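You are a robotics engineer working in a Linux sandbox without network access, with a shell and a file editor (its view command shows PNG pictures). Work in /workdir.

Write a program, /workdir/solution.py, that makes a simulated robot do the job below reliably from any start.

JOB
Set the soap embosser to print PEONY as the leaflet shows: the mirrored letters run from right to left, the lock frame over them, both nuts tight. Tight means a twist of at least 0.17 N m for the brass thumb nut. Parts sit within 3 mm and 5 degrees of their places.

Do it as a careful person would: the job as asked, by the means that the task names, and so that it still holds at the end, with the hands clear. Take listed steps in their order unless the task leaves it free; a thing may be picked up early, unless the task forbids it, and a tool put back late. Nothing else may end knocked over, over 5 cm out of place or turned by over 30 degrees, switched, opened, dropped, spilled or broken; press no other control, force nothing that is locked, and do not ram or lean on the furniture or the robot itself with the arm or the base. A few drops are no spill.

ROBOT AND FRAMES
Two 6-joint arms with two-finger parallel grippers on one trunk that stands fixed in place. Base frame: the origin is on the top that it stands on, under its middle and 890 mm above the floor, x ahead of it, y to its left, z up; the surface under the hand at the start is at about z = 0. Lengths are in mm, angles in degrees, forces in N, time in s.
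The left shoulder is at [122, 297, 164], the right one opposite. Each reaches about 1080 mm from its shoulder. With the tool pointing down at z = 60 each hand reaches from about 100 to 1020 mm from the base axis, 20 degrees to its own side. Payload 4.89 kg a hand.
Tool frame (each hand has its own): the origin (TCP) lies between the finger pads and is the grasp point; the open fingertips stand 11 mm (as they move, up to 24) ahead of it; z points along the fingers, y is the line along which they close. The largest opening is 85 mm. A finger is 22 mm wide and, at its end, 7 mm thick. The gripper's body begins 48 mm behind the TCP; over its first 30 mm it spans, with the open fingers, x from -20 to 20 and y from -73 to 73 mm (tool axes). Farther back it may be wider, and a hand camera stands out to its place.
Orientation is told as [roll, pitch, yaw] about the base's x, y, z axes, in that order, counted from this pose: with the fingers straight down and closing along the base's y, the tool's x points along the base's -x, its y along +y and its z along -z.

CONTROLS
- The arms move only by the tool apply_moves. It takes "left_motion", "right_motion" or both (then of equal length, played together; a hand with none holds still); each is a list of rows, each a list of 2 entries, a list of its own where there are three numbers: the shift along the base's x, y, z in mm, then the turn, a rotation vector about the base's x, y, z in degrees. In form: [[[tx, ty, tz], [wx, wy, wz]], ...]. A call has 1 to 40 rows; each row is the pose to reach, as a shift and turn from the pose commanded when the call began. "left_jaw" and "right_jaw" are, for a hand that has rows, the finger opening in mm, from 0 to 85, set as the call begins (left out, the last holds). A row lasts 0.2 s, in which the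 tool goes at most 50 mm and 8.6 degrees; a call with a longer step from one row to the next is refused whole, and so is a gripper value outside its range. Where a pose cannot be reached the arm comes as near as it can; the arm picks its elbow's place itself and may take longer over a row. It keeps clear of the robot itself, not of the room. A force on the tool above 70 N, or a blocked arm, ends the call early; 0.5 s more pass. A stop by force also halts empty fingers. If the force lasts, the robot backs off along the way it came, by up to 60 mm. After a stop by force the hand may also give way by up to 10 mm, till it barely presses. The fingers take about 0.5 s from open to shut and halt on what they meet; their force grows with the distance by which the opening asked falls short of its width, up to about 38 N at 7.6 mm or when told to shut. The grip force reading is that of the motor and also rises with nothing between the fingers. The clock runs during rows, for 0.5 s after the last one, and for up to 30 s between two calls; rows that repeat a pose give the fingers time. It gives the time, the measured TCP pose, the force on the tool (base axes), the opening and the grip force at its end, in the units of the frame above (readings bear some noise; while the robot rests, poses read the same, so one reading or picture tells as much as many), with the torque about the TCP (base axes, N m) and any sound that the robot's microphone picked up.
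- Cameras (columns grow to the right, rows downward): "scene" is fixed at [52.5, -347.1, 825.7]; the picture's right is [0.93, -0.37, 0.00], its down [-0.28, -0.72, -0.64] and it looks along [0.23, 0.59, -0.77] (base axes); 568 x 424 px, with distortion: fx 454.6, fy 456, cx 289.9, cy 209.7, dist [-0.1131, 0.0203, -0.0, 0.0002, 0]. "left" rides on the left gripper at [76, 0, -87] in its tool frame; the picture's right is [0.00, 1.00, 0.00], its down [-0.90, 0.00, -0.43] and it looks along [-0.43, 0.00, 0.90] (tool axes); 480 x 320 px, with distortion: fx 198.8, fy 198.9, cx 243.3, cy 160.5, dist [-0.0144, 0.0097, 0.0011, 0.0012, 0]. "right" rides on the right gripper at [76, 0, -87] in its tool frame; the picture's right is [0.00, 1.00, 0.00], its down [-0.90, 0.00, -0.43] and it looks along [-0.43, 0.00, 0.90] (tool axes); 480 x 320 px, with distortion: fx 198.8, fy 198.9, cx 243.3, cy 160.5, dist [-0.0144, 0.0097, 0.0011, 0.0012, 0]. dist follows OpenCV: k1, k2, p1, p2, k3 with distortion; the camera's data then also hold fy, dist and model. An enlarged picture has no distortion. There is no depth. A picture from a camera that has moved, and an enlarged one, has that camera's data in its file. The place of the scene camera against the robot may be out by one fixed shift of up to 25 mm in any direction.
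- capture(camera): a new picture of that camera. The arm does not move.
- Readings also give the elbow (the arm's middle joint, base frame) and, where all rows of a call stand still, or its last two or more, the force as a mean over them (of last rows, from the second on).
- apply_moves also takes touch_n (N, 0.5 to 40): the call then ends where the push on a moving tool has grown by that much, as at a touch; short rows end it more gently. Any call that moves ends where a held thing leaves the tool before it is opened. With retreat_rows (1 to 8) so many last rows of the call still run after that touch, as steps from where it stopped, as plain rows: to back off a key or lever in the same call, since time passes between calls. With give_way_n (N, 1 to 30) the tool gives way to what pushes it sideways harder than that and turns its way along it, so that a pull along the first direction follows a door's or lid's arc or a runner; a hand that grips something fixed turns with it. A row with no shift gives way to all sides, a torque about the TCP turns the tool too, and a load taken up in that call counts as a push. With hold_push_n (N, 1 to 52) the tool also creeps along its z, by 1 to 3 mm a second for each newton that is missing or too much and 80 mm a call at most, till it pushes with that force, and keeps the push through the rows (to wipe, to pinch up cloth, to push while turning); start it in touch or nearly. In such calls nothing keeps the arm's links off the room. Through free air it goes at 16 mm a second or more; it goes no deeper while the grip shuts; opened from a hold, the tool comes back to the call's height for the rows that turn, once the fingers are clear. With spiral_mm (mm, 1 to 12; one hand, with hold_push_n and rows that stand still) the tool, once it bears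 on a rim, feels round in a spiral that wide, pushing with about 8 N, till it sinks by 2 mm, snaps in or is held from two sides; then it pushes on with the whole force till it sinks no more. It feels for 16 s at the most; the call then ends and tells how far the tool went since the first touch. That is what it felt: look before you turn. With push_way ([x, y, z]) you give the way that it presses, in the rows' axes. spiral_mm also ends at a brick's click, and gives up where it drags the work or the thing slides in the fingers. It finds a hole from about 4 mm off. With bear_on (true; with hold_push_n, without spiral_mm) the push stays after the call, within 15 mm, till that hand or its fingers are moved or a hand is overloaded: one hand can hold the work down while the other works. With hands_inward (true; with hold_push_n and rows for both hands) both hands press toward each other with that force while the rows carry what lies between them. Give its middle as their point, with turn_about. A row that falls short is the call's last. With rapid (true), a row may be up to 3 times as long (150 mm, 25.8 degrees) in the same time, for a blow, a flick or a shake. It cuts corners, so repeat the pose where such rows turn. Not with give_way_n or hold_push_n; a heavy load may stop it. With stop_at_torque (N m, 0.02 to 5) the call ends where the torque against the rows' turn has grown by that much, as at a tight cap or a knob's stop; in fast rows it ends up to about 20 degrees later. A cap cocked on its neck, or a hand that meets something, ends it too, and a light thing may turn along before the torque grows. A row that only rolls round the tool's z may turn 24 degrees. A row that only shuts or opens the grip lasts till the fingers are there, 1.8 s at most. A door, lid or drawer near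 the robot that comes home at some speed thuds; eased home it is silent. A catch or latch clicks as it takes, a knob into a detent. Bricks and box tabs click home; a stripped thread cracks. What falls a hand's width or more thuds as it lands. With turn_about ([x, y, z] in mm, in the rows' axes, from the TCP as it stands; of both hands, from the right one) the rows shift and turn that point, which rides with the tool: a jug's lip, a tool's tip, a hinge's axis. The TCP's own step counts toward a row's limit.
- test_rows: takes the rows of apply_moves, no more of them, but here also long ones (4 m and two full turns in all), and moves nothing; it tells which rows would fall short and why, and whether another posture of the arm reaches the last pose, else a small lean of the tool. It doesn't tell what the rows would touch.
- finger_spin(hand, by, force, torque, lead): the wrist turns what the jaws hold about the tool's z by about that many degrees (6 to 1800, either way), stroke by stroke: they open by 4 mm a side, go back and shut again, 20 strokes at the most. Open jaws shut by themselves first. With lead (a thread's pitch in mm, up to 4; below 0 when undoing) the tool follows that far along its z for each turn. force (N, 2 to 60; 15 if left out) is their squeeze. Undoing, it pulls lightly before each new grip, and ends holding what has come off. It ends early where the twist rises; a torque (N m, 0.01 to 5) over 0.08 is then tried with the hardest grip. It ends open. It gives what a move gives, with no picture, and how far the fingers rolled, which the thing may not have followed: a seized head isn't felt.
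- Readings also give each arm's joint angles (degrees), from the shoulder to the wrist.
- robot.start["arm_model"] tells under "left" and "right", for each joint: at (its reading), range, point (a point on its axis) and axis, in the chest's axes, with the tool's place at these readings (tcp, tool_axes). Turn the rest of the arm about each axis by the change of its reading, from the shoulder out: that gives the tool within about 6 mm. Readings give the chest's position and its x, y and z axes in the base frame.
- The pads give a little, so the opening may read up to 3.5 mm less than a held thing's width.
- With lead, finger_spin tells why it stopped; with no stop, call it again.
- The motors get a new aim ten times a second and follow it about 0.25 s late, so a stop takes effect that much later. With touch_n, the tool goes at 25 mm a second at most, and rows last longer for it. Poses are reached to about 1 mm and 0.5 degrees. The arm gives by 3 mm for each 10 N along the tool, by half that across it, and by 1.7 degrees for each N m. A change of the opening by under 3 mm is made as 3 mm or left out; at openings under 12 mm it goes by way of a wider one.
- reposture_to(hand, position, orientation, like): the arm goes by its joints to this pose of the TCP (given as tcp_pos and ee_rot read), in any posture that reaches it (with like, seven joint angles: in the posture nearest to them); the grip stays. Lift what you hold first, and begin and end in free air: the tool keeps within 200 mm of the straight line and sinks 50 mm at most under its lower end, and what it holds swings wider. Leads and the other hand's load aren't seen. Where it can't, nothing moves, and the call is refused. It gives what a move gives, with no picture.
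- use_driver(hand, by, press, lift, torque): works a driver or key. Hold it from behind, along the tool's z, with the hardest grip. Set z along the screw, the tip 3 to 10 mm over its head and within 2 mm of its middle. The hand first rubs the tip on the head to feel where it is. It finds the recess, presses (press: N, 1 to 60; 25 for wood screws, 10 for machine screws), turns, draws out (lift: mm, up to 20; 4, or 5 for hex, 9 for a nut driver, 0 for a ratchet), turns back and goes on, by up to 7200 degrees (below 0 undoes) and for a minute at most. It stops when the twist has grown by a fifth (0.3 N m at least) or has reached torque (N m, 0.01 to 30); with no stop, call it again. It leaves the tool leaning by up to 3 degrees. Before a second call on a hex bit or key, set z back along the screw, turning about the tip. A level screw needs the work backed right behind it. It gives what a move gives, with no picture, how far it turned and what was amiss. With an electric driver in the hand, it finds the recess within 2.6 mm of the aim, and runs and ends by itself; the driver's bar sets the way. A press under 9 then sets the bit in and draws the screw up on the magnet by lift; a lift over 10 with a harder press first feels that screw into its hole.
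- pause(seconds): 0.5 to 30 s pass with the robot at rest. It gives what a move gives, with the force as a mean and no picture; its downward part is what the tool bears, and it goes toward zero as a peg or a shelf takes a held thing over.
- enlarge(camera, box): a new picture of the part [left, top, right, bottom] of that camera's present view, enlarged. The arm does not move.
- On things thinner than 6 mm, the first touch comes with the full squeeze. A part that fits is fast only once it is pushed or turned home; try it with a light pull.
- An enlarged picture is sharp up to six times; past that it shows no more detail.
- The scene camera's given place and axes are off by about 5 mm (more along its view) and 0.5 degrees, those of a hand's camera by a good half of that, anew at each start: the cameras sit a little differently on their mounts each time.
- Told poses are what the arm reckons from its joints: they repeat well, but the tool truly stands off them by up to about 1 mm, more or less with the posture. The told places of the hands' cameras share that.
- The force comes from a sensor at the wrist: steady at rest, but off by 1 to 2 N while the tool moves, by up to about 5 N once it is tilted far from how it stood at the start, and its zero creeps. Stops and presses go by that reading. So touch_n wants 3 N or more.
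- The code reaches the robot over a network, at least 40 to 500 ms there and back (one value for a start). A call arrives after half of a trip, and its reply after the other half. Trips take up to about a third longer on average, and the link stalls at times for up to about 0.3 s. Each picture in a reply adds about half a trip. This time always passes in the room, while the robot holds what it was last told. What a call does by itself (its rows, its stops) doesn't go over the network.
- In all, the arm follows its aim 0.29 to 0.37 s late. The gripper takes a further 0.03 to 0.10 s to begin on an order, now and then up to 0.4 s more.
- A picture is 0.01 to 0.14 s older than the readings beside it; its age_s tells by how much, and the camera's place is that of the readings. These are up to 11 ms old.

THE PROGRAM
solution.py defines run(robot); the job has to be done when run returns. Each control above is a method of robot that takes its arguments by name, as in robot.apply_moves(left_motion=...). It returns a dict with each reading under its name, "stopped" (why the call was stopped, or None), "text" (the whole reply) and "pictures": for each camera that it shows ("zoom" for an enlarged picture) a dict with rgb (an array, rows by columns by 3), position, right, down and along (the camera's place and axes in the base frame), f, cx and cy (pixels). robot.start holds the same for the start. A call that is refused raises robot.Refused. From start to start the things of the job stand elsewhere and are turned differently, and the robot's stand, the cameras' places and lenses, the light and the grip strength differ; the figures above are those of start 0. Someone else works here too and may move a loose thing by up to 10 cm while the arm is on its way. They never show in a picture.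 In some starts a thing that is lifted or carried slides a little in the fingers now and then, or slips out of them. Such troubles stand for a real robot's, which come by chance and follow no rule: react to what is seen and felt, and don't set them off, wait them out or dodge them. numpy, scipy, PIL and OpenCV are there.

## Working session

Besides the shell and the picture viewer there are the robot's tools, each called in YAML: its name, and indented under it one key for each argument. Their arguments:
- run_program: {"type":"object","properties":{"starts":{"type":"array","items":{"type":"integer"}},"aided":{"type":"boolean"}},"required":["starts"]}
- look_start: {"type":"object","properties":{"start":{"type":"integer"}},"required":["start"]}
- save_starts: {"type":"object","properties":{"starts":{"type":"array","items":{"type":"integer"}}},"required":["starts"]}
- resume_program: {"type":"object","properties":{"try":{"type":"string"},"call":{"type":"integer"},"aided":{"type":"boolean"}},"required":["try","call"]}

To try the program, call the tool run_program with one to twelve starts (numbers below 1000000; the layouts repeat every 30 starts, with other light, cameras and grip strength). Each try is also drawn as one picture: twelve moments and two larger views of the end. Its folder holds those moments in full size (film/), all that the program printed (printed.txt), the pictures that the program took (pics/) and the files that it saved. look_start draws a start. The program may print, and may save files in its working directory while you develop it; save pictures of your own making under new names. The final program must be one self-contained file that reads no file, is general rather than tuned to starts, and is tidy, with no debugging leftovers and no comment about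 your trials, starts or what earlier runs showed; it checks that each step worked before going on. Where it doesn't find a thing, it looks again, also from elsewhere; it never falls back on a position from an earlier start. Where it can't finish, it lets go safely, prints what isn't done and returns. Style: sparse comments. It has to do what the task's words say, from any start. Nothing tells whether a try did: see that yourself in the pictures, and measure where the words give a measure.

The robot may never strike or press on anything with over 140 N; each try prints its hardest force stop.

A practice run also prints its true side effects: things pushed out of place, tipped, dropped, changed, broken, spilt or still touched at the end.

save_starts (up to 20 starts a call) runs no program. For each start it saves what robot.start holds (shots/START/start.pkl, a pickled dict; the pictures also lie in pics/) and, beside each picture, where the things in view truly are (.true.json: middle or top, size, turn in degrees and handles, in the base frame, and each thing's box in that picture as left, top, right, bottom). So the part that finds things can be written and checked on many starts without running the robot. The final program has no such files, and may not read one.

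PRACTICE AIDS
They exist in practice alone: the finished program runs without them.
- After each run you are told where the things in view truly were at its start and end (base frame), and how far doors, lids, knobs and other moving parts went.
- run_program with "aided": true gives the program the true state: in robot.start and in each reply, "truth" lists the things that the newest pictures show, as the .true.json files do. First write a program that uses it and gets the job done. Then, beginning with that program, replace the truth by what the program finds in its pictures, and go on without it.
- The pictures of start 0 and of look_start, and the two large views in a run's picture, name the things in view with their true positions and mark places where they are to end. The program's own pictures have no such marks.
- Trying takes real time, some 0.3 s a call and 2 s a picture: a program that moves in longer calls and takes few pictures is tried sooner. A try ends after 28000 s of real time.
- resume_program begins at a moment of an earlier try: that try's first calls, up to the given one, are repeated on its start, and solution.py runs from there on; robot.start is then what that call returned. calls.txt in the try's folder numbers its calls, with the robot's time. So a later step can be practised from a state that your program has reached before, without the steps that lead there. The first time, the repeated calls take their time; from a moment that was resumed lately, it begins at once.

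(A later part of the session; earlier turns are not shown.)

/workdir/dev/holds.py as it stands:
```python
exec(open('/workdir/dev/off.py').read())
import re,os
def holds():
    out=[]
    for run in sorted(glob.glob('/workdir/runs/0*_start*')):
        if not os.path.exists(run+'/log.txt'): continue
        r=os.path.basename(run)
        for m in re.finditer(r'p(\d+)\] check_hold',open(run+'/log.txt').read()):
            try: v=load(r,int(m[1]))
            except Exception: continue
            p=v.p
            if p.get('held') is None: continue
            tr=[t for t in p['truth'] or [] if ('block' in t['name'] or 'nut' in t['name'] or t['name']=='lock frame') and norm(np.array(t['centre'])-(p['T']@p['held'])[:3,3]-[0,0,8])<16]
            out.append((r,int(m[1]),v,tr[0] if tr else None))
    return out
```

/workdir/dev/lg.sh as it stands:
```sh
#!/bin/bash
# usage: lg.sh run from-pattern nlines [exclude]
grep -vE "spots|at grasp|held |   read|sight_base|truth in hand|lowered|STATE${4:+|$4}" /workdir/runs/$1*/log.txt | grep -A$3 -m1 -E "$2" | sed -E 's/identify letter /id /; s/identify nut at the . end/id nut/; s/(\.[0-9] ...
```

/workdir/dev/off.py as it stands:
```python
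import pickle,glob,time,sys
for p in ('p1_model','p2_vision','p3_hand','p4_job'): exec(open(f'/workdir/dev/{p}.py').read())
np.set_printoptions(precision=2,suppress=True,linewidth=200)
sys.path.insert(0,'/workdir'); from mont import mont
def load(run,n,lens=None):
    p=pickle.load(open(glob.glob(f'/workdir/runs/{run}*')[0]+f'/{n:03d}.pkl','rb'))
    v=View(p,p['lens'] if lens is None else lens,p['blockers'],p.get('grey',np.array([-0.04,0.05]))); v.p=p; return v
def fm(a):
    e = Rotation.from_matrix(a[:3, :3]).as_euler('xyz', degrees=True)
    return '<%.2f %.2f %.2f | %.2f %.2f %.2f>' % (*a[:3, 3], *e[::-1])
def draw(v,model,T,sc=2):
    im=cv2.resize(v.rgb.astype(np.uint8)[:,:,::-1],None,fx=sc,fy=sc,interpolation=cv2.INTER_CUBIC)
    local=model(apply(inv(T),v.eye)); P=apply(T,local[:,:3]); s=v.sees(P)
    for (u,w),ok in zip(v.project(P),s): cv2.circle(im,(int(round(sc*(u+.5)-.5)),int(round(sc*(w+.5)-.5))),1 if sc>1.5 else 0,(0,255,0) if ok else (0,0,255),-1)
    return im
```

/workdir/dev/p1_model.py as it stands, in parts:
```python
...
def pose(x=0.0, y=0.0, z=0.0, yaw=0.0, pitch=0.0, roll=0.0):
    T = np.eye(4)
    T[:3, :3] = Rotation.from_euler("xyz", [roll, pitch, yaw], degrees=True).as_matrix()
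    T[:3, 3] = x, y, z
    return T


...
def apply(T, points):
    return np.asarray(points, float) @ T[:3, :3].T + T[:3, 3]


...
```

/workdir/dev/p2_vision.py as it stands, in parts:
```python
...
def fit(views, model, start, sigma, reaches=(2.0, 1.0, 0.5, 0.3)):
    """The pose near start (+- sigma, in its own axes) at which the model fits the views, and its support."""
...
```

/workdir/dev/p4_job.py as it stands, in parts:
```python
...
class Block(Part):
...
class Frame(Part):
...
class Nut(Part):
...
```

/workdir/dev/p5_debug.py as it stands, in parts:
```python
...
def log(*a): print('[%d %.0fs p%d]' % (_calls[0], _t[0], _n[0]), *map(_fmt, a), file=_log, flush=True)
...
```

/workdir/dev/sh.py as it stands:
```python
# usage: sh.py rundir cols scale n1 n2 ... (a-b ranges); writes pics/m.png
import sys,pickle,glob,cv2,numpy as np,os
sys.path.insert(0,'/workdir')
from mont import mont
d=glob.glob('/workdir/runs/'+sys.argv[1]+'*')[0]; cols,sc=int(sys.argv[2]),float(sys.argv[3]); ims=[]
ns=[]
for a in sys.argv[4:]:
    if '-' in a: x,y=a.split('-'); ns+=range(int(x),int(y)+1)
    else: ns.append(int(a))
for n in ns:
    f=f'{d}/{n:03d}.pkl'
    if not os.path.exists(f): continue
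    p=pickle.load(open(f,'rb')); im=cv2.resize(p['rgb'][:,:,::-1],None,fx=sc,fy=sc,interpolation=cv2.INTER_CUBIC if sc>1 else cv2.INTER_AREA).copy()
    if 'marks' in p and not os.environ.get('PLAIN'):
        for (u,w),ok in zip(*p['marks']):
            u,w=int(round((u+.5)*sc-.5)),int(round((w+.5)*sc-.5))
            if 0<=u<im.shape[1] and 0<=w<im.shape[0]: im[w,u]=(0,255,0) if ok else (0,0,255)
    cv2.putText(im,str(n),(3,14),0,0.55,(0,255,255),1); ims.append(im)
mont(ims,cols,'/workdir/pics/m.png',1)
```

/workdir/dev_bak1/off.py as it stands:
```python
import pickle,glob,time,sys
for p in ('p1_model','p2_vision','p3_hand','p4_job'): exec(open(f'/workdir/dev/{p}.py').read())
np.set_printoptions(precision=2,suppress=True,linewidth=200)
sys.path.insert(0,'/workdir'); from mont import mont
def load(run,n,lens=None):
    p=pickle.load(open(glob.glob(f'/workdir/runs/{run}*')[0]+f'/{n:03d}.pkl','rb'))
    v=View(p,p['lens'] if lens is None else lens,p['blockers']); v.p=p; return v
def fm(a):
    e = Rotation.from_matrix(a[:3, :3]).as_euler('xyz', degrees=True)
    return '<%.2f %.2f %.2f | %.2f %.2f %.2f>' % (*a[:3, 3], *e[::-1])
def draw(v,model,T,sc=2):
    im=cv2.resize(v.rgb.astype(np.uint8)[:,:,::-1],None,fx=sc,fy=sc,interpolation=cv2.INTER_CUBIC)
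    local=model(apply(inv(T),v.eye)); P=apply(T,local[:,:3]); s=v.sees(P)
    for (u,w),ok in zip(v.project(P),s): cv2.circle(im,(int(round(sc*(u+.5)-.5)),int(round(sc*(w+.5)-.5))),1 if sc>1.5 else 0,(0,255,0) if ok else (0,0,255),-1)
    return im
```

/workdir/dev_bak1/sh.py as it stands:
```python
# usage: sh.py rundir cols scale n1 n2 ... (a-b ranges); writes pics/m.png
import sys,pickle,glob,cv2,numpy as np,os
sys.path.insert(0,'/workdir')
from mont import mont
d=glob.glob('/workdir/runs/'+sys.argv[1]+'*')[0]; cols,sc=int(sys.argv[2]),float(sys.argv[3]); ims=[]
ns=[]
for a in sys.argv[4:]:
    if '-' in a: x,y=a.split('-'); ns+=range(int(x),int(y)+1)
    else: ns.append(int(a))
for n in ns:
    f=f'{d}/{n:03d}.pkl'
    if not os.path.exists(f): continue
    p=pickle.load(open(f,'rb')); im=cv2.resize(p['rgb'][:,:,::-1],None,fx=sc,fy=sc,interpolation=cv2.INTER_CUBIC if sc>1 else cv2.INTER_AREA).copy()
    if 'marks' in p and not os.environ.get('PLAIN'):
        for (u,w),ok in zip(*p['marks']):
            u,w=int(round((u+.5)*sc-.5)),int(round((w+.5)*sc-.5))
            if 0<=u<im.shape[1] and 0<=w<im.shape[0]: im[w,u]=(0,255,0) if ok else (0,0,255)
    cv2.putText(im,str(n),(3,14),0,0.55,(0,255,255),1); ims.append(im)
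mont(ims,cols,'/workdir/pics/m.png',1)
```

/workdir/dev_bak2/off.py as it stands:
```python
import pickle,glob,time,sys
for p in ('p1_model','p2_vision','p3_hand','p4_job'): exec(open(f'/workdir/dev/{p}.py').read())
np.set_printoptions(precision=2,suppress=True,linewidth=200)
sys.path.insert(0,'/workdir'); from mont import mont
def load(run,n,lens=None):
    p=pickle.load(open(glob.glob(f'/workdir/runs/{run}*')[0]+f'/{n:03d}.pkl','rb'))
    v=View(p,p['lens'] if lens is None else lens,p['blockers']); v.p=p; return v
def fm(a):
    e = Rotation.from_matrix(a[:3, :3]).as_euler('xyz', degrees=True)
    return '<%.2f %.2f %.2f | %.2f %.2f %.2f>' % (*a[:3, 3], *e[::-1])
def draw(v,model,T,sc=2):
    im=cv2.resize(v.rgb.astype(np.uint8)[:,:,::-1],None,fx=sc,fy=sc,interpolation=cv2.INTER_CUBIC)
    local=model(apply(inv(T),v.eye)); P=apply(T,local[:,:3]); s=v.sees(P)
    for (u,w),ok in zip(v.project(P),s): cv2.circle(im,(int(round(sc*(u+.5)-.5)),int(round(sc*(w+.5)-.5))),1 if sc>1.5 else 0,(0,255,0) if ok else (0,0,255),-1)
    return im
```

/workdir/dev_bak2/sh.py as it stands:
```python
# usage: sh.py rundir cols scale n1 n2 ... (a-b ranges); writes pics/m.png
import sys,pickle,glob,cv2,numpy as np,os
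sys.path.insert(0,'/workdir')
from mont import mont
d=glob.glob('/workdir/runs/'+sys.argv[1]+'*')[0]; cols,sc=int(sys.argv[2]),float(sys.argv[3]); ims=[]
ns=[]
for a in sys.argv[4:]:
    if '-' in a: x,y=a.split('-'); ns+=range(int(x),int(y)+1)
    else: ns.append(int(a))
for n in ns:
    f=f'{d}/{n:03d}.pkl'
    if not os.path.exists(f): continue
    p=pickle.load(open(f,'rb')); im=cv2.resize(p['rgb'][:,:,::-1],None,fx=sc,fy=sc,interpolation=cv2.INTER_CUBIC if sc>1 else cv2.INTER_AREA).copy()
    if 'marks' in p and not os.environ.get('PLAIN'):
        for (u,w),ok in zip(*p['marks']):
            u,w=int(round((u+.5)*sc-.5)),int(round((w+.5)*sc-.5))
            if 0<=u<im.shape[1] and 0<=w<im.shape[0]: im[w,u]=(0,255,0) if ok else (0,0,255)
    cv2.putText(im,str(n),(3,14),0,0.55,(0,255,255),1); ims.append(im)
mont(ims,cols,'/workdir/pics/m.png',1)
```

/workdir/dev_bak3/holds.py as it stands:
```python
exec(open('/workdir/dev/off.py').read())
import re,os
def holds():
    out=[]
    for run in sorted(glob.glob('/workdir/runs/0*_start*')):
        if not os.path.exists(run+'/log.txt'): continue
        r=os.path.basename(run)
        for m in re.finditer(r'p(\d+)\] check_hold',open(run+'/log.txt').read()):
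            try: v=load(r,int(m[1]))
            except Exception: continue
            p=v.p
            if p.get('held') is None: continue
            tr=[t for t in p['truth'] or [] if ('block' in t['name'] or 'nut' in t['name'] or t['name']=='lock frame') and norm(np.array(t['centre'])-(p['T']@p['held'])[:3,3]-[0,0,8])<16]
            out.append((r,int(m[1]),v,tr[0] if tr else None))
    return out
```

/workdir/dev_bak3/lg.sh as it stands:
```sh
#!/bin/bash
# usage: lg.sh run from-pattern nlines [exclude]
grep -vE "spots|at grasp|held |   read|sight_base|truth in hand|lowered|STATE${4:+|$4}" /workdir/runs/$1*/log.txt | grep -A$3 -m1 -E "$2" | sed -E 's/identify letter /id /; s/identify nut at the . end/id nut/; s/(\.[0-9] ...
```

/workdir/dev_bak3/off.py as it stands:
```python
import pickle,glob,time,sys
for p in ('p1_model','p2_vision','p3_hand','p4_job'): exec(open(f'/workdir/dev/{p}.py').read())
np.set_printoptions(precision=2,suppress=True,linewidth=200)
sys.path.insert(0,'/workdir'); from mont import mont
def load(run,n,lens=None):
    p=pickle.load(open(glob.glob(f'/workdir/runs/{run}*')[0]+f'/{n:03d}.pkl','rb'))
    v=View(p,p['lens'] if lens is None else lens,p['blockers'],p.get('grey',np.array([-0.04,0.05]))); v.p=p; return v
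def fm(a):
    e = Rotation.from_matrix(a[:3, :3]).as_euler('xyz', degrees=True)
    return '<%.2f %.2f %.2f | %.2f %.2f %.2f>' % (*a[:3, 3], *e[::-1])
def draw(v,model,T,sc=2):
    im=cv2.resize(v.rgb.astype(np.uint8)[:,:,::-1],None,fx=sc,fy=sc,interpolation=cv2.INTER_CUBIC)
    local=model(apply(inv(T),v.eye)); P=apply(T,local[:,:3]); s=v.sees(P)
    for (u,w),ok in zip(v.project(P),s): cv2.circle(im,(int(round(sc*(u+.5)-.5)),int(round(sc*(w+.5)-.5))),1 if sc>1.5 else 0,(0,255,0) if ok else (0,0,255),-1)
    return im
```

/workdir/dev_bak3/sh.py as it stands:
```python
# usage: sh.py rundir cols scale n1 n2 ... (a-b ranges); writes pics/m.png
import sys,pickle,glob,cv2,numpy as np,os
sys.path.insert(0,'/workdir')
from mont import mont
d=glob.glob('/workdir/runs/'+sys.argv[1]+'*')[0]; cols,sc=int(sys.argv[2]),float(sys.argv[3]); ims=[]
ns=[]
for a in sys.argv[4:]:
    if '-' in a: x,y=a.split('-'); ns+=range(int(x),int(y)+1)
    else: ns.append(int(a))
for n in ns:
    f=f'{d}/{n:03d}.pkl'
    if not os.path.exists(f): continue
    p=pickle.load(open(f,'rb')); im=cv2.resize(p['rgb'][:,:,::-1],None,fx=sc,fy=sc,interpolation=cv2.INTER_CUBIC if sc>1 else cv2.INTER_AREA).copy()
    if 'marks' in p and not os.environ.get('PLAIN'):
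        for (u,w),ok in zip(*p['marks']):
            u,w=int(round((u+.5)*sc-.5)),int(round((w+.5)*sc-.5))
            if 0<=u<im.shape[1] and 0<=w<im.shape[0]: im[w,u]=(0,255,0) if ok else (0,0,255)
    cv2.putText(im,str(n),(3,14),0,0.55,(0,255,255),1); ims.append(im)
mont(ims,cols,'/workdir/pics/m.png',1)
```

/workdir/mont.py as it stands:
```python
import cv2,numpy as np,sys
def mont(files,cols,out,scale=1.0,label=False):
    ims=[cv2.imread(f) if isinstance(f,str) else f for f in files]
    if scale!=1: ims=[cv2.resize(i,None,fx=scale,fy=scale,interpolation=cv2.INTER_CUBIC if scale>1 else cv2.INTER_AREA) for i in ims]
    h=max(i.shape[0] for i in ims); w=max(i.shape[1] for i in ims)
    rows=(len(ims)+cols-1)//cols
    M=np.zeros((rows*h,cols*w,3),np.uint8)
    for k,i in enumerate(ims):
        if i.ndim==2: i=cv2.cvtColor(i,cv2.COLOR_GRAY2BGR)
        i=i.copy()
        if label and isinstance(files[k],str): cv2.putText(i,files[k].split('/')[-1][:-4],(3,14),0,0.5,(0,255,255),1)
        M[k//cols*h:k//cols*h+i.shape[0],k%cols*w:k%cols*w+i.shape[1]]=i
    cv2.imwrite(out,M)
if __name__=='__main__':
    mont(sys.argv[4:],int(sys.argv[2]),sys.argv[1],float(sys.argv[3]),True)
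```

View /workdir/runs/034_start41/film.png

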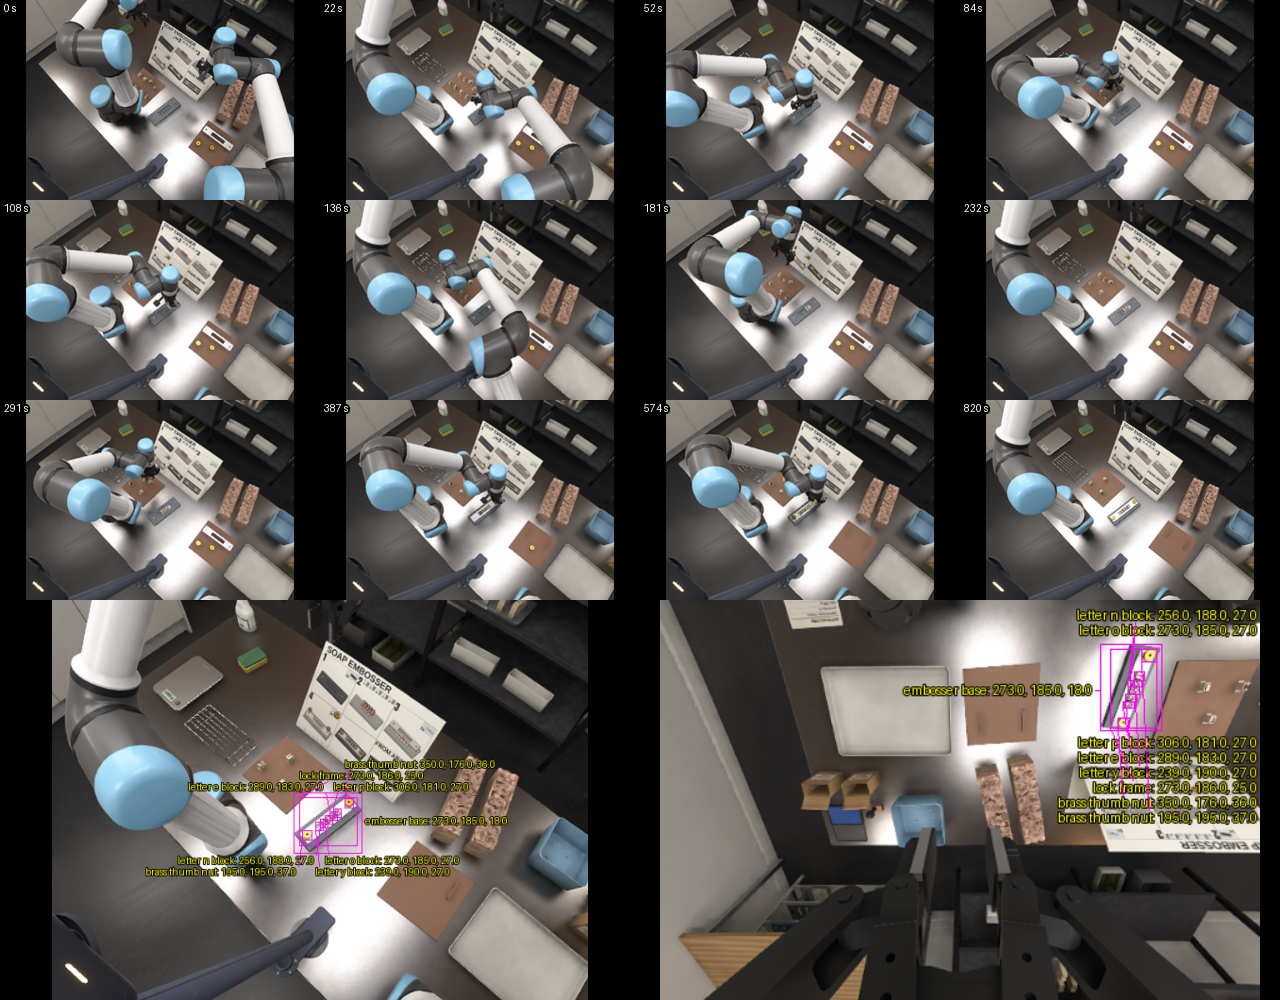

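```bash
cd /workdir; grep -vE "STATE|  read|spots|identify|at grasp|held " runs/034_start46/log.txt | sed -E 's/(\.[0-9])[0-9]([ >])/\1\2/g; s/ -?0\.0 -?0\.0>/>/g; s/^\[([0-9]+) [0-9]+s /[\1 /' | cut -c1-135 | head -64
```

```text
[4 p2] base 0.8 <298.0 10.0 0.0 | -60.0> <298.3 10.3 -1.0 | -60.4>
[14 p7] calibrated right [-1.4  1.7 -0.4  0.3  0.0 -0.0 -0.1 -0.1  -0.25] <298.4 9.9 -0.0 | -60.3> 0.76
[27 p12] calibrated left [ 1.9   0.4  0.1  0.1 -0.1 -0.1 -0.0  0.1 -0.42] <299.7 9.7 -0.0 | -60.0> 0.67
[30 p14] grip left 0.0 <347.7 215.5 42.1 | 33.4> <315.2 -17.1 48.2 | -60.0>
[32 p15] hover <350.2 217.5 8.1 | 33.7> 0.97
[39 p16] check_hold 18.8 [0. 0. 0.] <3.0 0.0 -34.2 | 0.0> 0.40
[40 p17] sight_base <299.7 10.1 -0.1 | -60.1> 0.72
[43 p17] lowered <0.2 0.0 5.7 | 0.1> [0.0, -0.8, 0.8]
[49 p19] sight_base <299.6 9.9 0.0 | -60.1> 0.79
[49 p19] gauge letter P <0.3 0.2 0.1 | -0.6> 0.94
[54 p21] grip right 1.8 <251.8 279.6 42.2 | 90.2> <306.5 -2.2 48.2 | 119.8>
[56 p22] hover <250.8 277.5 8.0 | -89.6> 0.97
[63 p23] check_hold 18.8 [-0.4 -0.6  0.01] <-3.0 -0.6 -34.0 | 179.9> 0.95
[64 p24] sight_base <298.3 9.8 -0.0 | -60.3> 0.90
[67 p24] lowered <0.2 0.3 0.0 | 0.0 0.1 0.2> [-0.3, 0.0, 0.2]
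[72 p26] sight_base <298.3 10.1 0.0 | -60.3> 0.69
[72 p26] gauge letter E <-0.0 0.0 -0.0 | 0.0> 0.95
[78 p28] grip left 0.0 <272.1 191.5 42.1 | 27.6> <296.8 12.7 48.2 | -60.3>
[80 p29] hover <274.8 193.4 8.0 | 27.4> 0.98
[87 p30] check_hold 18.8 [-0.9  1.4  0.01] <1.3 1.4 -34.1 | 0.1 0.1 -0.0> 0.54
[88 p31] sight_base <299.8 9.8 -0.0 | -60.0> 0.59
[92 p31] lowered <0.2 0.1 -0.0 | 0.1 0.2 -0.2> [-0.6, 0.0, 1.2]
[97 p33] sight_base <299.8 10.2 0.0 | -60.0> 0.74
[97 p33] gauge letter O <0.4 0.0 0.1 | 0.1 0.1 -0.0> 0.93
[101 p35] grip left 0.0 <296.3 249.0 42.2 | 5.0> <289.8 27.5 48.2 | -60.0>
[103 p36] hover <299.6 249.4 8.0 | 4.9> 0.98
[110 p37] check_hold 18.8 [-0.7  1.0  0.01] <2.4 1.0 -34.5 | -0.1> 0.61
[111 p38] sight_base <299.9 9.8 -0.0 | -60.1> 0.62
[114 p38] lowered <0.1 -0.1 0.0 | -0.0 -0.1 -0.3> [-0.7, -0.4, 1.1]
[119 p40] sight_base <299.6 9.8 -0.1 | -60.1> 0.75
[119 p40] gauge letter N <-0.1 0.3 0.1 | -0.0 0.0 -0.1> 0.86
[123 p42] grip left 0.9 <295.8 302.4 42.2 | -154.6> <281.2 41.8 48.2 | -60.1>
[125 p43] hover <293.3 300.9 8.0 | -154.6> 0.98
[132 p44] check_hold 18.8 [ 0.7  1.1 -0.  ] <3.6 1.1 -34.2 | -0.1> 0.65
[133 p45] sight_base <299.2 10.8 0.0 | -59.9> 0.55
[138 p45] lowered <0.6 0.6 4.6 | 0.0 0.0 -0.2> [-0.3, -0.7, 1.1]
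[144 p47] sight_base <299.4 10.6 0.2 | -60.0> 0.40
[144 p47] TROUBLE the base is not where it was
[149 p50] base 0.7 <300.0 10.0 0.0 | -60.0> <299.4 9.7 0.2 | -60.1>
[154 p54] grip left 0.0 <281.2 42.2 48.2 | -60.1> <281.0 41.8 48.2 | -60.1>
[156 p55] hover <284.5 37.2 14.1 | -60.2 -5.9 -0.5> 0.67
[158 p56] hover <284.6 37.1 14.4 | -60.3 -6.9 -0.5> 0.61
[165 p57] check_hold 19.2 [0. 0. 0.] <3.0 0.0 -34.2 | 0.0> 0.40
[166 p58] sight_base <300.1 9.6 -0.0 | -60.2> 0.53
[169 p58] lowered <-0.1 -0.1 5.7 | 0.0> [-1.1, -0.8, 1.2]
[175 p60] sight_base <300.2 9.6 0.1 | -60.1> 0.66
[175 p60] gauge letter Y <-0.5 -0.4 0.0 | 0.2> 0.83
[180 p62] grip right 0.2 <340.7 -317.0 38.8 | -90.1> <300.2 9.6 44.7 | -60.1>
[182 p63] hover <340.7 -316.7 15.0 | -90.1> 0.80
[189 p64] check_hold 40.0 [-0.0  0.5  0.  ] <-0.0 0.5 -24.1 | -0.1 0.2 0.3> 0.75
[190 p65] sight_base <298.9 9.6 -0.1 | -60.4> 0.80
[197 p65] lowered <-0.6 0.3 0.3 | -0.0 0.1 0.1> [-0.3, -0.9, 2.8]
[202 p67] sight_base <298.6 10.2 0.2 | -60.4> 0.94
[202 p67] gauge lock frame <0.0 0.4 0.3 | 0.0> 0.96
[207 p69] grip right 0.2 <260.8 -274.2 37.0 | 10.0> <337.1 -57.7 58.0 | 29.5>
[209 p70] hover <260.8 -274.2 8.0 | -80.0> 0.00
[209 p70] TROUBLE it is not where it was
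[218 p75] grip left 2.0 <250.4 -356.6 37.0 | -60.0> <337.1 -57.7 58.0 | -60.4>
[220 p76] hover <252.2 -356.4 8.0 | -60.0> 0.84
[227 p77] check_hold 24.8 [ 0.1  0.9 -0.  ] <-0.3 0.9 -29.5 | 0.0> 0.90
[228 p78] sight_base <299.8 10.2 0.1 | -60.3> 0.90
[235 p78] lowered <0.6 0.4 5.7 | 0.3 0.2 0.2> [-0.6, -0.5, 1.0]
[236 p78] turned <1.1 -1.3 5.1 | -139.6 0.3 0.2> [1.0, -4.6, 3.0] None
[237 p78] pulled True <1.1 -1.3 5.1 | -139.6 0.3 0.3> [1.1, -3.6, -1.5]
```

```bash
cd /workdir; grep -h "calibrated" runs/034*/log.txt | cut -c1-170 | sed -E 's/^\[[^]]*\] //'; python dev/sh.py 034_start46 3 0.9 9 11 16 45 47 57
```

```text
calibrated right [-1.91  2.14 -7.27 -0.24  0.17  0.25  0.27  0.56 -0.37] <268.63 -47.29 -0.00 | -153.89 -0.01 -0.01> 0.71
calibrated left [-1.35 -0.56  3.93  0.18 -0.04 -0.02 -0.1  -0.1   0.1 ] <268.74 -46.85 -0.00 | -153.48 -0.02 -0.01> 0.74
calibrated right [ 1.57 -1.44 -4.46 -0.28  0.19  0.24 -0.26  0.02  0.1 ] <272.47 184.33 -0.00 | -7.52 -0.01 0.00> 0.77
calibrated left [ 1.67 -0.88  0.16  0.29 -0.06 -0.24  0.61  0.13 -0.2 ] <273.57 185.59 0.00 | -6.94 0.02 0.04> 0.76
calibrated right [ 0.62 -1.27  2.49  0.08 -0.1  -0.04  0.5   0.26 -0.25] <298.26 -128.96 0.00 | -173.88 0.06 -0.03> 0.77
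calibrated left [ 0.3  -3.02  8.84 -0.12  0.23 -0.29  0.22  0.28 -0.33] <297.97 -129.87 -0.00 | -173.53 0.06 -0.02> 0.75
calibrated right [-1.45  1.75 -0.48  0.35  0.08 -0.03 -0.13 -0.1  -0.25] <298.49 9.92 -0.00 | -60.37 0.02 0.01> 0.76
calibrated left [ 1.9   0.43  0.12  0.16 -0.17 -0.12 -0.09  0.18 -0.42] <299.74 9.70 -0.00 | -60.04 0.00 0.02> 0.67
calibrated right [ 1.22  0.89 -4.91 -0.11 -0.38 -0.15  0.19 -0.26  0.58] <294.97 -52.43 -0.00 | -116.62 0.01 0.02> 0.72
calibrated left [ 1.1  -0.8  -2.93 -0.01 -0.51 -0.2  -0.39 -0.48 -0.54] <293.91 -52.07 -0.00 | -116.80 0.02 0.03> 0.75
calibrated right [ 4.42 -0.75  2.75 -0.33  0.3  -0.12 -0.04 -0.21  0.39] <259.40 50.21 0.00 | -126.75 0.04 0.01> 0.77
calibrated left [ 2.31  0.22 -3.82  0.2  -0.23 -0.21 -0.18 -0.25 -0.26] <260.00 50.20 0.00 | -126.65 0.08 0.01> 0.73
calibrated right [ 2.49  0.43  2.01 -0.03  0.34  0.2   0.29  0.03  0.08] <249.42 120.37 0.00 | -138.61 -0.01 0.00> 0.79
calibrated left [-1.91 -0.12  3.03  0.05 -0.15  0.02 -0.12 -0.15  0.13] <250.18 120.54 -0.00 | -138.55 -0.03 -0.00> 0.71
calibrated right [-1.23 -2.91 -0.93  0.02  0.1  -0.12 -0.35  0.16  0.06] <270.66 -49.80 0.00 | -43.16 0.04 0.01> 0.76
calibrated left [-1.15 -1.71 -1.63 -0.48  0.15  0.05  0.33  0.08  0.08] <269.65 -50.02 0.00 | -42.97 0.03 0.02> 0.80
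```

View /workdir/pics/m.png

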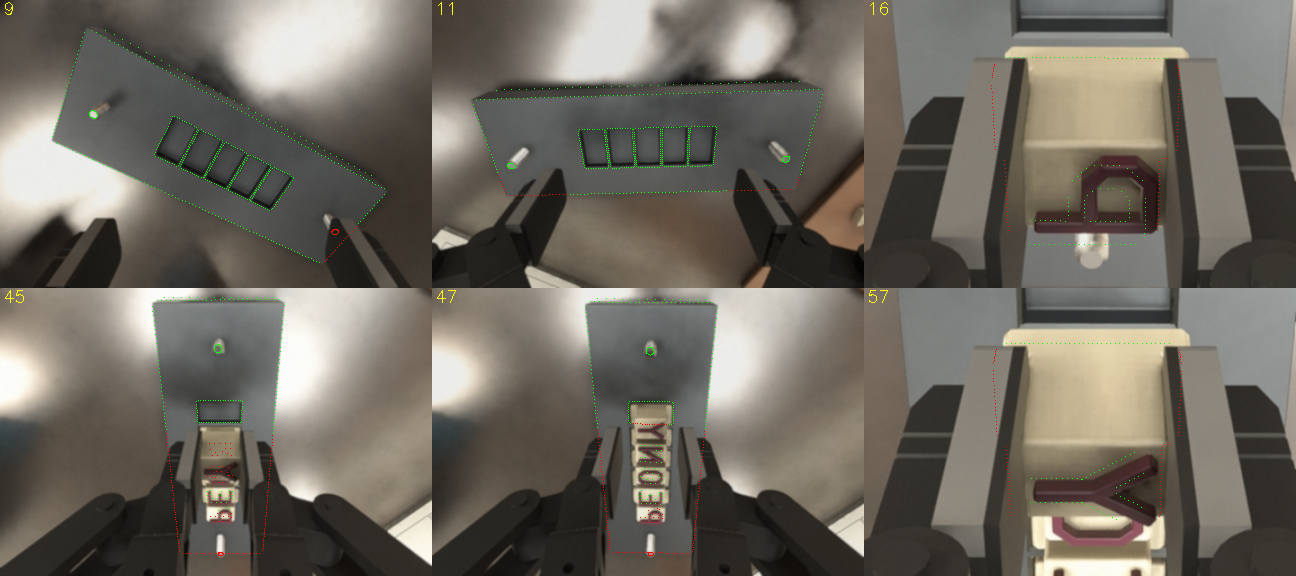

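```bash
cd /workdir; cat > /tmp/c.py <<'EOF'
exec(open('/workdir/dev/holds.py').read())
H=[h for h in holds() if h[0]>='025']
def which(r,n):
    L=open(f'/workdir/runs/{r}/log.txt').read(); i=L.index(f'p{n}] check_hold')
    m=re.findall(r'(?:identify|find|found) (letter (\w)|lock frame|nut)',L[:i])
    return m[-1] if m else None
out=[]
for r,n,v,t in H:
    p=v.p; w=which(r,n)
    if p['gap']>35: part=Frame()
    elif p['gap']>22: part=Nut(1)
    elif w and w[1]: part=Block(w[1])
    else: continue
    HT=p['T']; held=p['held']; dr=part.droop; fits=[]
    shifts=[(x,0) for x in np.linspace(-3.2,3.2,9)]+[(x,-z) for z in range(2,9) for x in (-1.2,0,1.2)]
    for (x,z),y in product(shifts,(-1.2,0,1.2)):
        sg=(0.3,0.5,1,dr,dr,0.5) if z else (0.7,0.5,0.05,dr,dr,0.7)
        T,s=fit([v],part.model,HT@pose(x,y,z)@held,sg,(1,0.5,0.3))
        fits.append((x,y,z,(inv(HT)@T-held)[:3,3],s))
    tr=None if t is None else (apply(inv(p['T']),t['centre'])-apply(p['held'],[0,0,part.top/2])).round(1)
    out.append((r,n,part.name,fits,tr))
pickle.dump(out,open('/tmp/F.pkl','wb'))
EOF
time python /tmp/c.py; cat > /tmp/d.py <<'EOF'
import pickle,numpy as np
from numpy.linalg import norm
F=pickle.load(open('/tmp/F.pkl','rb'))
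for r,n,name,fits,tr in F:
    A=max((f for f in fits if f[2]==0),key=lambda f:f[4]-0.01*norm(f[3][:2])**2); B=max((f for f in fits if f[2]<0 and f[3][2]<-1),key=lambda f:f[4]-0.03*f[3][0]**2)
    if A[4]<0.62 or abs(A[3][0])>1.8 or abs(A[3][1])>1.2 or B[4]>A[4]+0.05: print(r[:3],r[9:],n,name[-6:],'A',A[3][:2].round(1),'%.2f'%A[4],'B',B[3].round(1),'%.2f'%B[4],'' if tr is None else tr)
EOF
python /tmp/d.py
```

```text
025 1 48 tter Y A [-0.9  0.9] 0.57 B [ 0.  -0.2 -1.8] 0.60 
025 1 62  P end A [-1.3 -1.2] 0.94 B [-0.  -1.1 -1.7] 0.93 
025 2 17 tter P A [-1. -1.] 0.78 B [ 0.1 -0.9 -1.7] 0.90 
025 2 44 tter N A [-1.6 -0.4] 0.55 B [ 0.2 -0.8 -2.9] 0.88 
025 4 52 tter Y A [-0.7 -0.1] 0.69 B [ 0.6 -0.3 -1.6] 0.75 
026 1 15 tter P A [-1.3  0.2] 0.31 B [-0.8 -0.9 -2.8] 0.30 [-0.3  0.4 -0.3]
027 0 29 tter E A [ 0.  -0.5] 0.72 B [ 1.6 -0.2 -2.8] 0.97 
027 0 43 tter N A [-2.5  1.6] 0.75 B [ 1.4 -1.3 -4.8] 0.71 
027 3 16 tter P A [-1.9  0.4] 0.59 B [-0.1  0.4 -2.9] 0.88 
027 3 53  frame A [ 1.1 -0.3] 0.71 B [ 1.   0.4 -3.8] 0.79 
030 9 29 tter P A [2.9 0.1] 0.94 B [ 1.2  0.2 -2.1] 0.27 [ 1.1 -0.6 -0.2]
030 9 78 tter N A [-3.3 -0.6] 0.47 B [ 0.6 -1.2 -7.1] 0.73 [-1.3  0.  -3.1]
031 12 30 tter O A [2.5 0.8] 0.95 B [ 1.2  0.6 -1.4] 0.40 [ 0.9 -0.5  0.5]
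031 13 89 tter Y A [-2.4 -1.2] 0.51 B [-0.2 -0.8 -3.8] 0.95 [-0.8 -0.5 -3.2]
031 15 16 tter P A [-2.3  0.8] 0.48 B [ 0.2  0.6 -4.3] 0.94 [-0.6  0.3 -4.9]
034 37 22 tter P A [-2.3 -0.7] 0.93 B [-0.7 -0.5 -2.2] 0.93 
034 37 43 tter N A [-0.9 -0.4] 0.51 B [ 0.9 -0.6 -2.3] 0.59 
034 41 16 tter P A [-1.3  1.4] 0.87 B [ 0.6  1.4 -3.4] 0.70 
034 41 45 tter Y A [2.  1.3] 0.77 B [ 0.1  1.5 -9.7] 0.50 
034 41 52  frame A [1.1 1.2] 0.90 B [ 0.9  1.2 -1.3] 0.90 
034 41 59  P end A [2.  1.6] 0.93 B [-1.1  1.4 -6.7] 0.28 
034 46 16 tter P A [-1.8  1.6] 0.57 B [-0.5  1.6 -1.5] 0.55 
034 46 30 tter O A [-0.9  1.4] 0.56 B [ 1.   1.3 -2.1] 0.63 
034 46 44 tter Y A [0.7 1.4] 0.70 B [-0.   1.6 -5.4] 0.43 
034 46 57 tter Y A [0.  1.8] 0.54 B [ 1.4  1.8 -1.7] 0.63 
034 52 39 tter N A [-0.7  0. ] 0.60 B [ 1.  -0.5 -2.2] 0.51 
034 56 43 tter N A [ 1.2 -1.8] 0.91 B [ 0.9 -0.8 -1.5] 0.46 
034 57 38 tter N A [ 1.8 -0.6] 0.65 B [-0.1  1.1 -5.7] 0.38 
034 57 65  P end A [-0.8 -1.3] 0.94 B [ 0.8 -1.1 -2. ] 0.64 
real	4m1.371s
user	3m57.698s
sys	0m0.665s
```

```bash
cd /workdir; dev/lg.sh 034_start56 "slipped" 130 | head -60; grep -A3 -B3 "refused" runs/034_start56/log.txt | tail -9 | cut -c1-150
```

```text
[154 p50] TROUBLE it slipped out of the fingers
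[189 p79] id Y 1 <274.4 322.9 7.9 | 19.3> 0.89
[191 p80] grip right 3.0 <260.0 317.8 35.3 | 19.3 -25.0 -0.0> <338.0 346.8 38.9 | -90.0 60.0 0.0>
[193 p81] hover <274.3 322.4 8.0 | 19.2> 0.95
[201 p81] set down <337.8 372.6 21.4 | -93.8 84.9 -4.0> 18.90
[211 p85] id Y 0 <337.8 365.3 8.0 | 90.0> 0.96
[211 p85] grip left 0.2 <337.8 362.3 42.2 | 90.0> <277.7 145.1 48.2 | -138.7>
[213 p86] hover <338.2 365.2 8.1 | 89.7> 0.98
[221 p87] check_hold 18.9 [ 1.1 -1.0  0.01] <4.5 -1.0 -34.1 | 0.1> 0.71
[234 p90] gauge letter Y <-0.7 0.2 0.0 | 0.0> 0.95
[240 p92] identify lock frame 0 <331.8 -153.2 14.8 | 90.8> 0.97
[240 p92] refused right 0.9 <331.8 -153.2 38.5 | 90.8> <249.5 120.1 44.7 | -138.5>
[240 p92] refused right 1.1 <331.8 -153.2 38.5 | -89.1> <249.5 120.1 44.7 | -138.5>
[241 p92] grip left 1.6 <331.8 -153.2 38.5 | -89.1> <249.5 120.1 44.7 | -138.5>
[243 p93] hover <331.3 -153.5 15.1 | -89.2> 0.72
[250 p94] check_hold 39.9 [ 1.2 -0.7  0.  ] <1.2 -0.7 -23.3 | -0.0 0.2 0.3> 0.79
[260 p97] gauge lock frame <-0.5 0.1 0.4 | -0.0 -0.1 0.0> 0.96
[266 p99] id nut 0 <244.6 -139.5 7.9 | -0.0> 0.96
[266 p99] grip right 0.2 <244.6 -139.5 37.0 | 35.0> <191.6 69.0 58.0 | 176.4>
[268 p100] hover <244.1 -139.9 8.0 | 80.0> 0.96
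[275 p101] check_hold 24.3 [0.4 0.2 0.  ] <0.2 0.2 -29.6 | 45.0> 0.93
[281 p102] turned <-0.5 -0.0 7.2 | -140.3> [2.2, 0.4, 3.3] None
[282 p102] pulled True <-0.5 0.0 7.2 | -140.4 0.0 -0.1> [0.0, -0.2, 1.2]
[288 p104] id nut 0 <272.4 -80.0 7.9 | 0.0> 0.96
[288 p104] grip right 0.2 <272.4 -80.0 37.0 | 35.0> <307.9 172.2 58.0 | 176.4>
[290 p105] hover <272.2 -80.4 8.0 | 80.0> 0.96
[297 p106] check_hold 24.3 [1.7  0.1  0.02] <2.3 0.1 -29.3 | 45.0> 0.85
[302 p107] turned <-2.5 0.8 5.0 | -140.0 -0.3 -0.1> [4.3, 2.7, 4.3] None
[303 p107] pulled True <-2.5 0.9 5.0 | -140.1 -0.2 -0.2> [3.0, 2.2, 0.4]
[309 p109] gauge nut at the P end <0.2 0.0 5.4 | -0.0> 0.96
[312 p109] spin <191.1 68.8 60.0 | -89.7 0.9 -0.0> 1050.0 None
[313 p109] spin <190.9 67.9 58.8 | -89.6 0.5 0.9> 900.0 None
[314 p109] STOPPED finger_spin the twist at the wrist rose to the torque asked for <191.1 68.8 58.4 | 77.6 -0.3 -0.6> 37.20
[314 p109] spin <191.1 68.8 58.4 | 77.6 -0.3 -0.6> 230.0 the twist at the wrist rose to the torque asked for
[318 p111] gauge nut at the P end <0.4 -0.3 -0.6 | 0.0> 0.96
[322 p113] gauge nut at the Y end <-0.2 0.1 5.3 | 0.0> 0.96
[325 p113] spin <308.4 171.3 60.5 | -100.6 -1.0 0.0> 1060.0 None
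[326 p113] spin <308.0 171.8 59.0 | -30.6 0.0 -0.5> 650.0 None
[327 p113] STOPPED finger_spin the twist at the wrist rose to the torque asked for <308.9 171.7 58.9 | -20.9 0.0 -0.6> 37.20
[327 p113] spin <308.9 171.7 58.9 | -20.9 0.0 -0.6> 36.0 the twist at the wrist rose to the torque asked for
[331 p115] gauge nut at the Y end <-0.0 -0.1 0.5 | -0.0> 0.96
[335 p117] gauge nut at the P end <0.3 -0.0 -0.4 | -0.0> 0.96
[338 p117] STOPPED finger_spin the twist at the wrist rose to the torque asked for <191.3 68.7 57.3 | 48.8 0.1 0.2> 37.20
[338 p117] spin <191.3 68.7 57.3 | 48.8 0.1 0.2> 1.0 the twist at the wrist rose to the torque asked for
[342 p119] gauge nut at the P end <0.4 -0.0 -0.1 | -0.0 0.1 -0.0> 0.96
[344 p119] end, cpu 135.10
--
[234 613s p90] gauge letter Y <-0.72 0.24 0.08 | 0.09 0.01 -0.03> 0.95
[234 613s p90] STATE {'grey': [[0.004, 0.016], [-0.028, 0.055]], 'lens': [[2.487, 0.434, 2.007, -0.029, 0.344, 0.199, 0.287, 0.028, 0.081], [-1.908, -
[240 631s p92] identify lock frame 0 <331.86 -153.20 14.84 | 90.87 0.00 -0.00> 0.97
[240 631s p92] refused right 0.94 <331.86 -153.20 38.54 | 90.87 0.00 -0.00> <249.53 120.13 44.70 | -138.57 0.00 0.00>
[240 631s p92] refused right 1.12 <331.86 -153.20 38.54 | -89.13 -0.00 0.00> <249.53 120.13 44.70 | -138.57 0.00 0.00>
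[241 639s p92] grip left 1.64 <331.86 -153.20 38.54 | -89.13 -0.00 0.00> <249.53 120.13 44.70 | -138.57 0.00 0.00>
[243 646s p93] hover <331.39 -153.55 15.10 | -89.24 0.00 0.00> 0.72
[246 652s p93] at grasp <-0.05 0.31 -0.70 | 0.34 -0.30 -0.30>
```

```bash
cd /workdir; cat > /tmp/d.py <<'EOF'
import pickle,numpy as np
from numpy.linalg import norm
F=pickle.load(open('/tmp/F.pkl','rb'))
for r,n,name,fits,tr in F:
    fs=[f for f in fits if (f[2]==0 and abs(f[0])<2.5) or (f[2]<0 and f[0]==0)]
    m=lambda f:f[4]-0.12*(f[2]<0)-0.015*norm(f[3][:2])**2
    A=max(fs,key=m)
    if m(A)<0.55 or abs(A[3][0])>1.8 or abs(A[3][2])>0.5: print(r[:3],r[9:],n,name[-6:],A[3].round(1),'%.2f %.2f'%(A[4],m(A)),'' if tr is None else tr)
EOF
python /tmp/d.py; grep -h "sight_base" runs/034*/log.txt | awk '{print $NF}' | sort -n | head -12 | xargs; grep -h "gauge letter" runs/034*/log.txt | awk '{print $NF}' | sort -n | head -6 | xargs; grep -h "gauge lock" runs/034*/log.txt | cut -d']' -f2;  grep -h "hover" runs/034*/log.txt | awk '{print $NF}' | sort -n | head -12 | xargs; grep -h "gauge nut" runs/034*/log.txt | sed -E 's/.*<(\S+) (\S+) (\S+) .*> (\S+)/\3/' | sort -n | xargs
```

```text
025 1 48 tter Y [-0.9  0.9  0. ] 0.57 0.55 
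025 2 17 tter P [ 0.1 -0.9 -1.7] 0.90 0.77 
025 2 44 tter N [ 0.2 -0.8 -2.9] 0.88 0.75 
026 1 15 tter P [-1.3  0.2  0. ] 0.31 0.29 [-0.3  0.4 -0.3]
027 0 43 tter N [-2.5  1.6 -0. ] 0.75 0.62 
027 3 16 tter P [-0.1  0.4 -2.9] 0.88 0.76 
030 9 29 tter P [2.9 0.1 0. ] 0.94 0.81 [ 1.1 -0.6 -0.2]
030 9 78 tter N [ 0.6 -1.2 -7.1] 0.73 0.58 [-1.3  0.  -3.1]
031 12 30 tter O [2.5 0.8 0. ] 0.95 0.84 [ 0.9 -0.5  0.5]
031 13 89 tter Y [-0.2 -0.8 -3.8] 0.95 0.82 [-0.8 -0.5 -3.2]
031 15 16 tter P [ 0.2  0.6 -4.3] 0.94 0.81 [-0.6  0.3 -4.9]
034 37 22 tter P [-2.3 -0.7 -0. ] 0.93 0.85 
034 37 43 tter N [-0.9 -0.4 -0. ] 0.51 0.49 
034 41 45 tter Y [2.  1.3 0. ] 0.77 0.68 
034 41 59  P end [2.  1.6 0. ] 0.93 0.83 
034 46 16 tter P [-1.8  1.6  0. ] 0.57 0.48 
034 46 30 tter O [-0.9  1.4  0. ] 0.56 0.51 
034 46 57 tter Y [ 0.   1.8 -0. ] 0.54 0.49 
034 57 38 tter N [ 1.8 -0.5  0. ] 0.65 0.60 
0.40 0.53 0.55 0.55 0.56 0.59 0.59 0.60 0.62 0.62 0.66 0.66
0.79 0.83 0.84 0.86 0.89 0.90
 gauge lock frame <-0.29 0.08 0.42 | -0.07 -0.18 -0.01> 0.84
 gauge lock frame <0.27 0.36 0.32 | 0.00 -0.07 0.01> 0.96
 gauge lock frame <-0.07 0.33 0.15 | 0.04 -0.14 -0.01> 0.95
 gauge lock frame <0.07 0.49 0.38 | 0.09 -0.09 -0.01> 0.96
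 gauge lock frame <-0.46 0.49 0.13 | 0.00 -0.14 -0.03> 0.96
 gauge lock frame <-0.38 0.21 0.36 | -0.12 -0.02 -0.04> 0.94
 gauge lock frame <-0.56 0.17 0.44 | -0.07 -0.15 0.01> 0.96
 gauge lock frame <-0.23 0.25 0.16 | 0.06 -0.06 0.02> 0.85
0.00 0.00 0.61 0.67 0.72 0.72 0.73 0.74 0.75 0.79 0.80 0.81
-0.71 -0.69 -0.65 -0.63 -0.60 -0.56 -0.52 -0.48 -0.47 -0.44 -0.41 -0.41 -0.38 -0.37 -0.34 -0.31 -0.26 -0.26 -0.21 -0.18 -0.09 -0.07 -0.03 0.04 0.16 0.36 0.37 0.55 0.57 0.58 1.18 1.21 5.11 5.12 5.14 5.19 5.32 5.39 5.46 5.46 5.46 5.52 5.59 5.63 5.69 5.78 5.82 6.16
```

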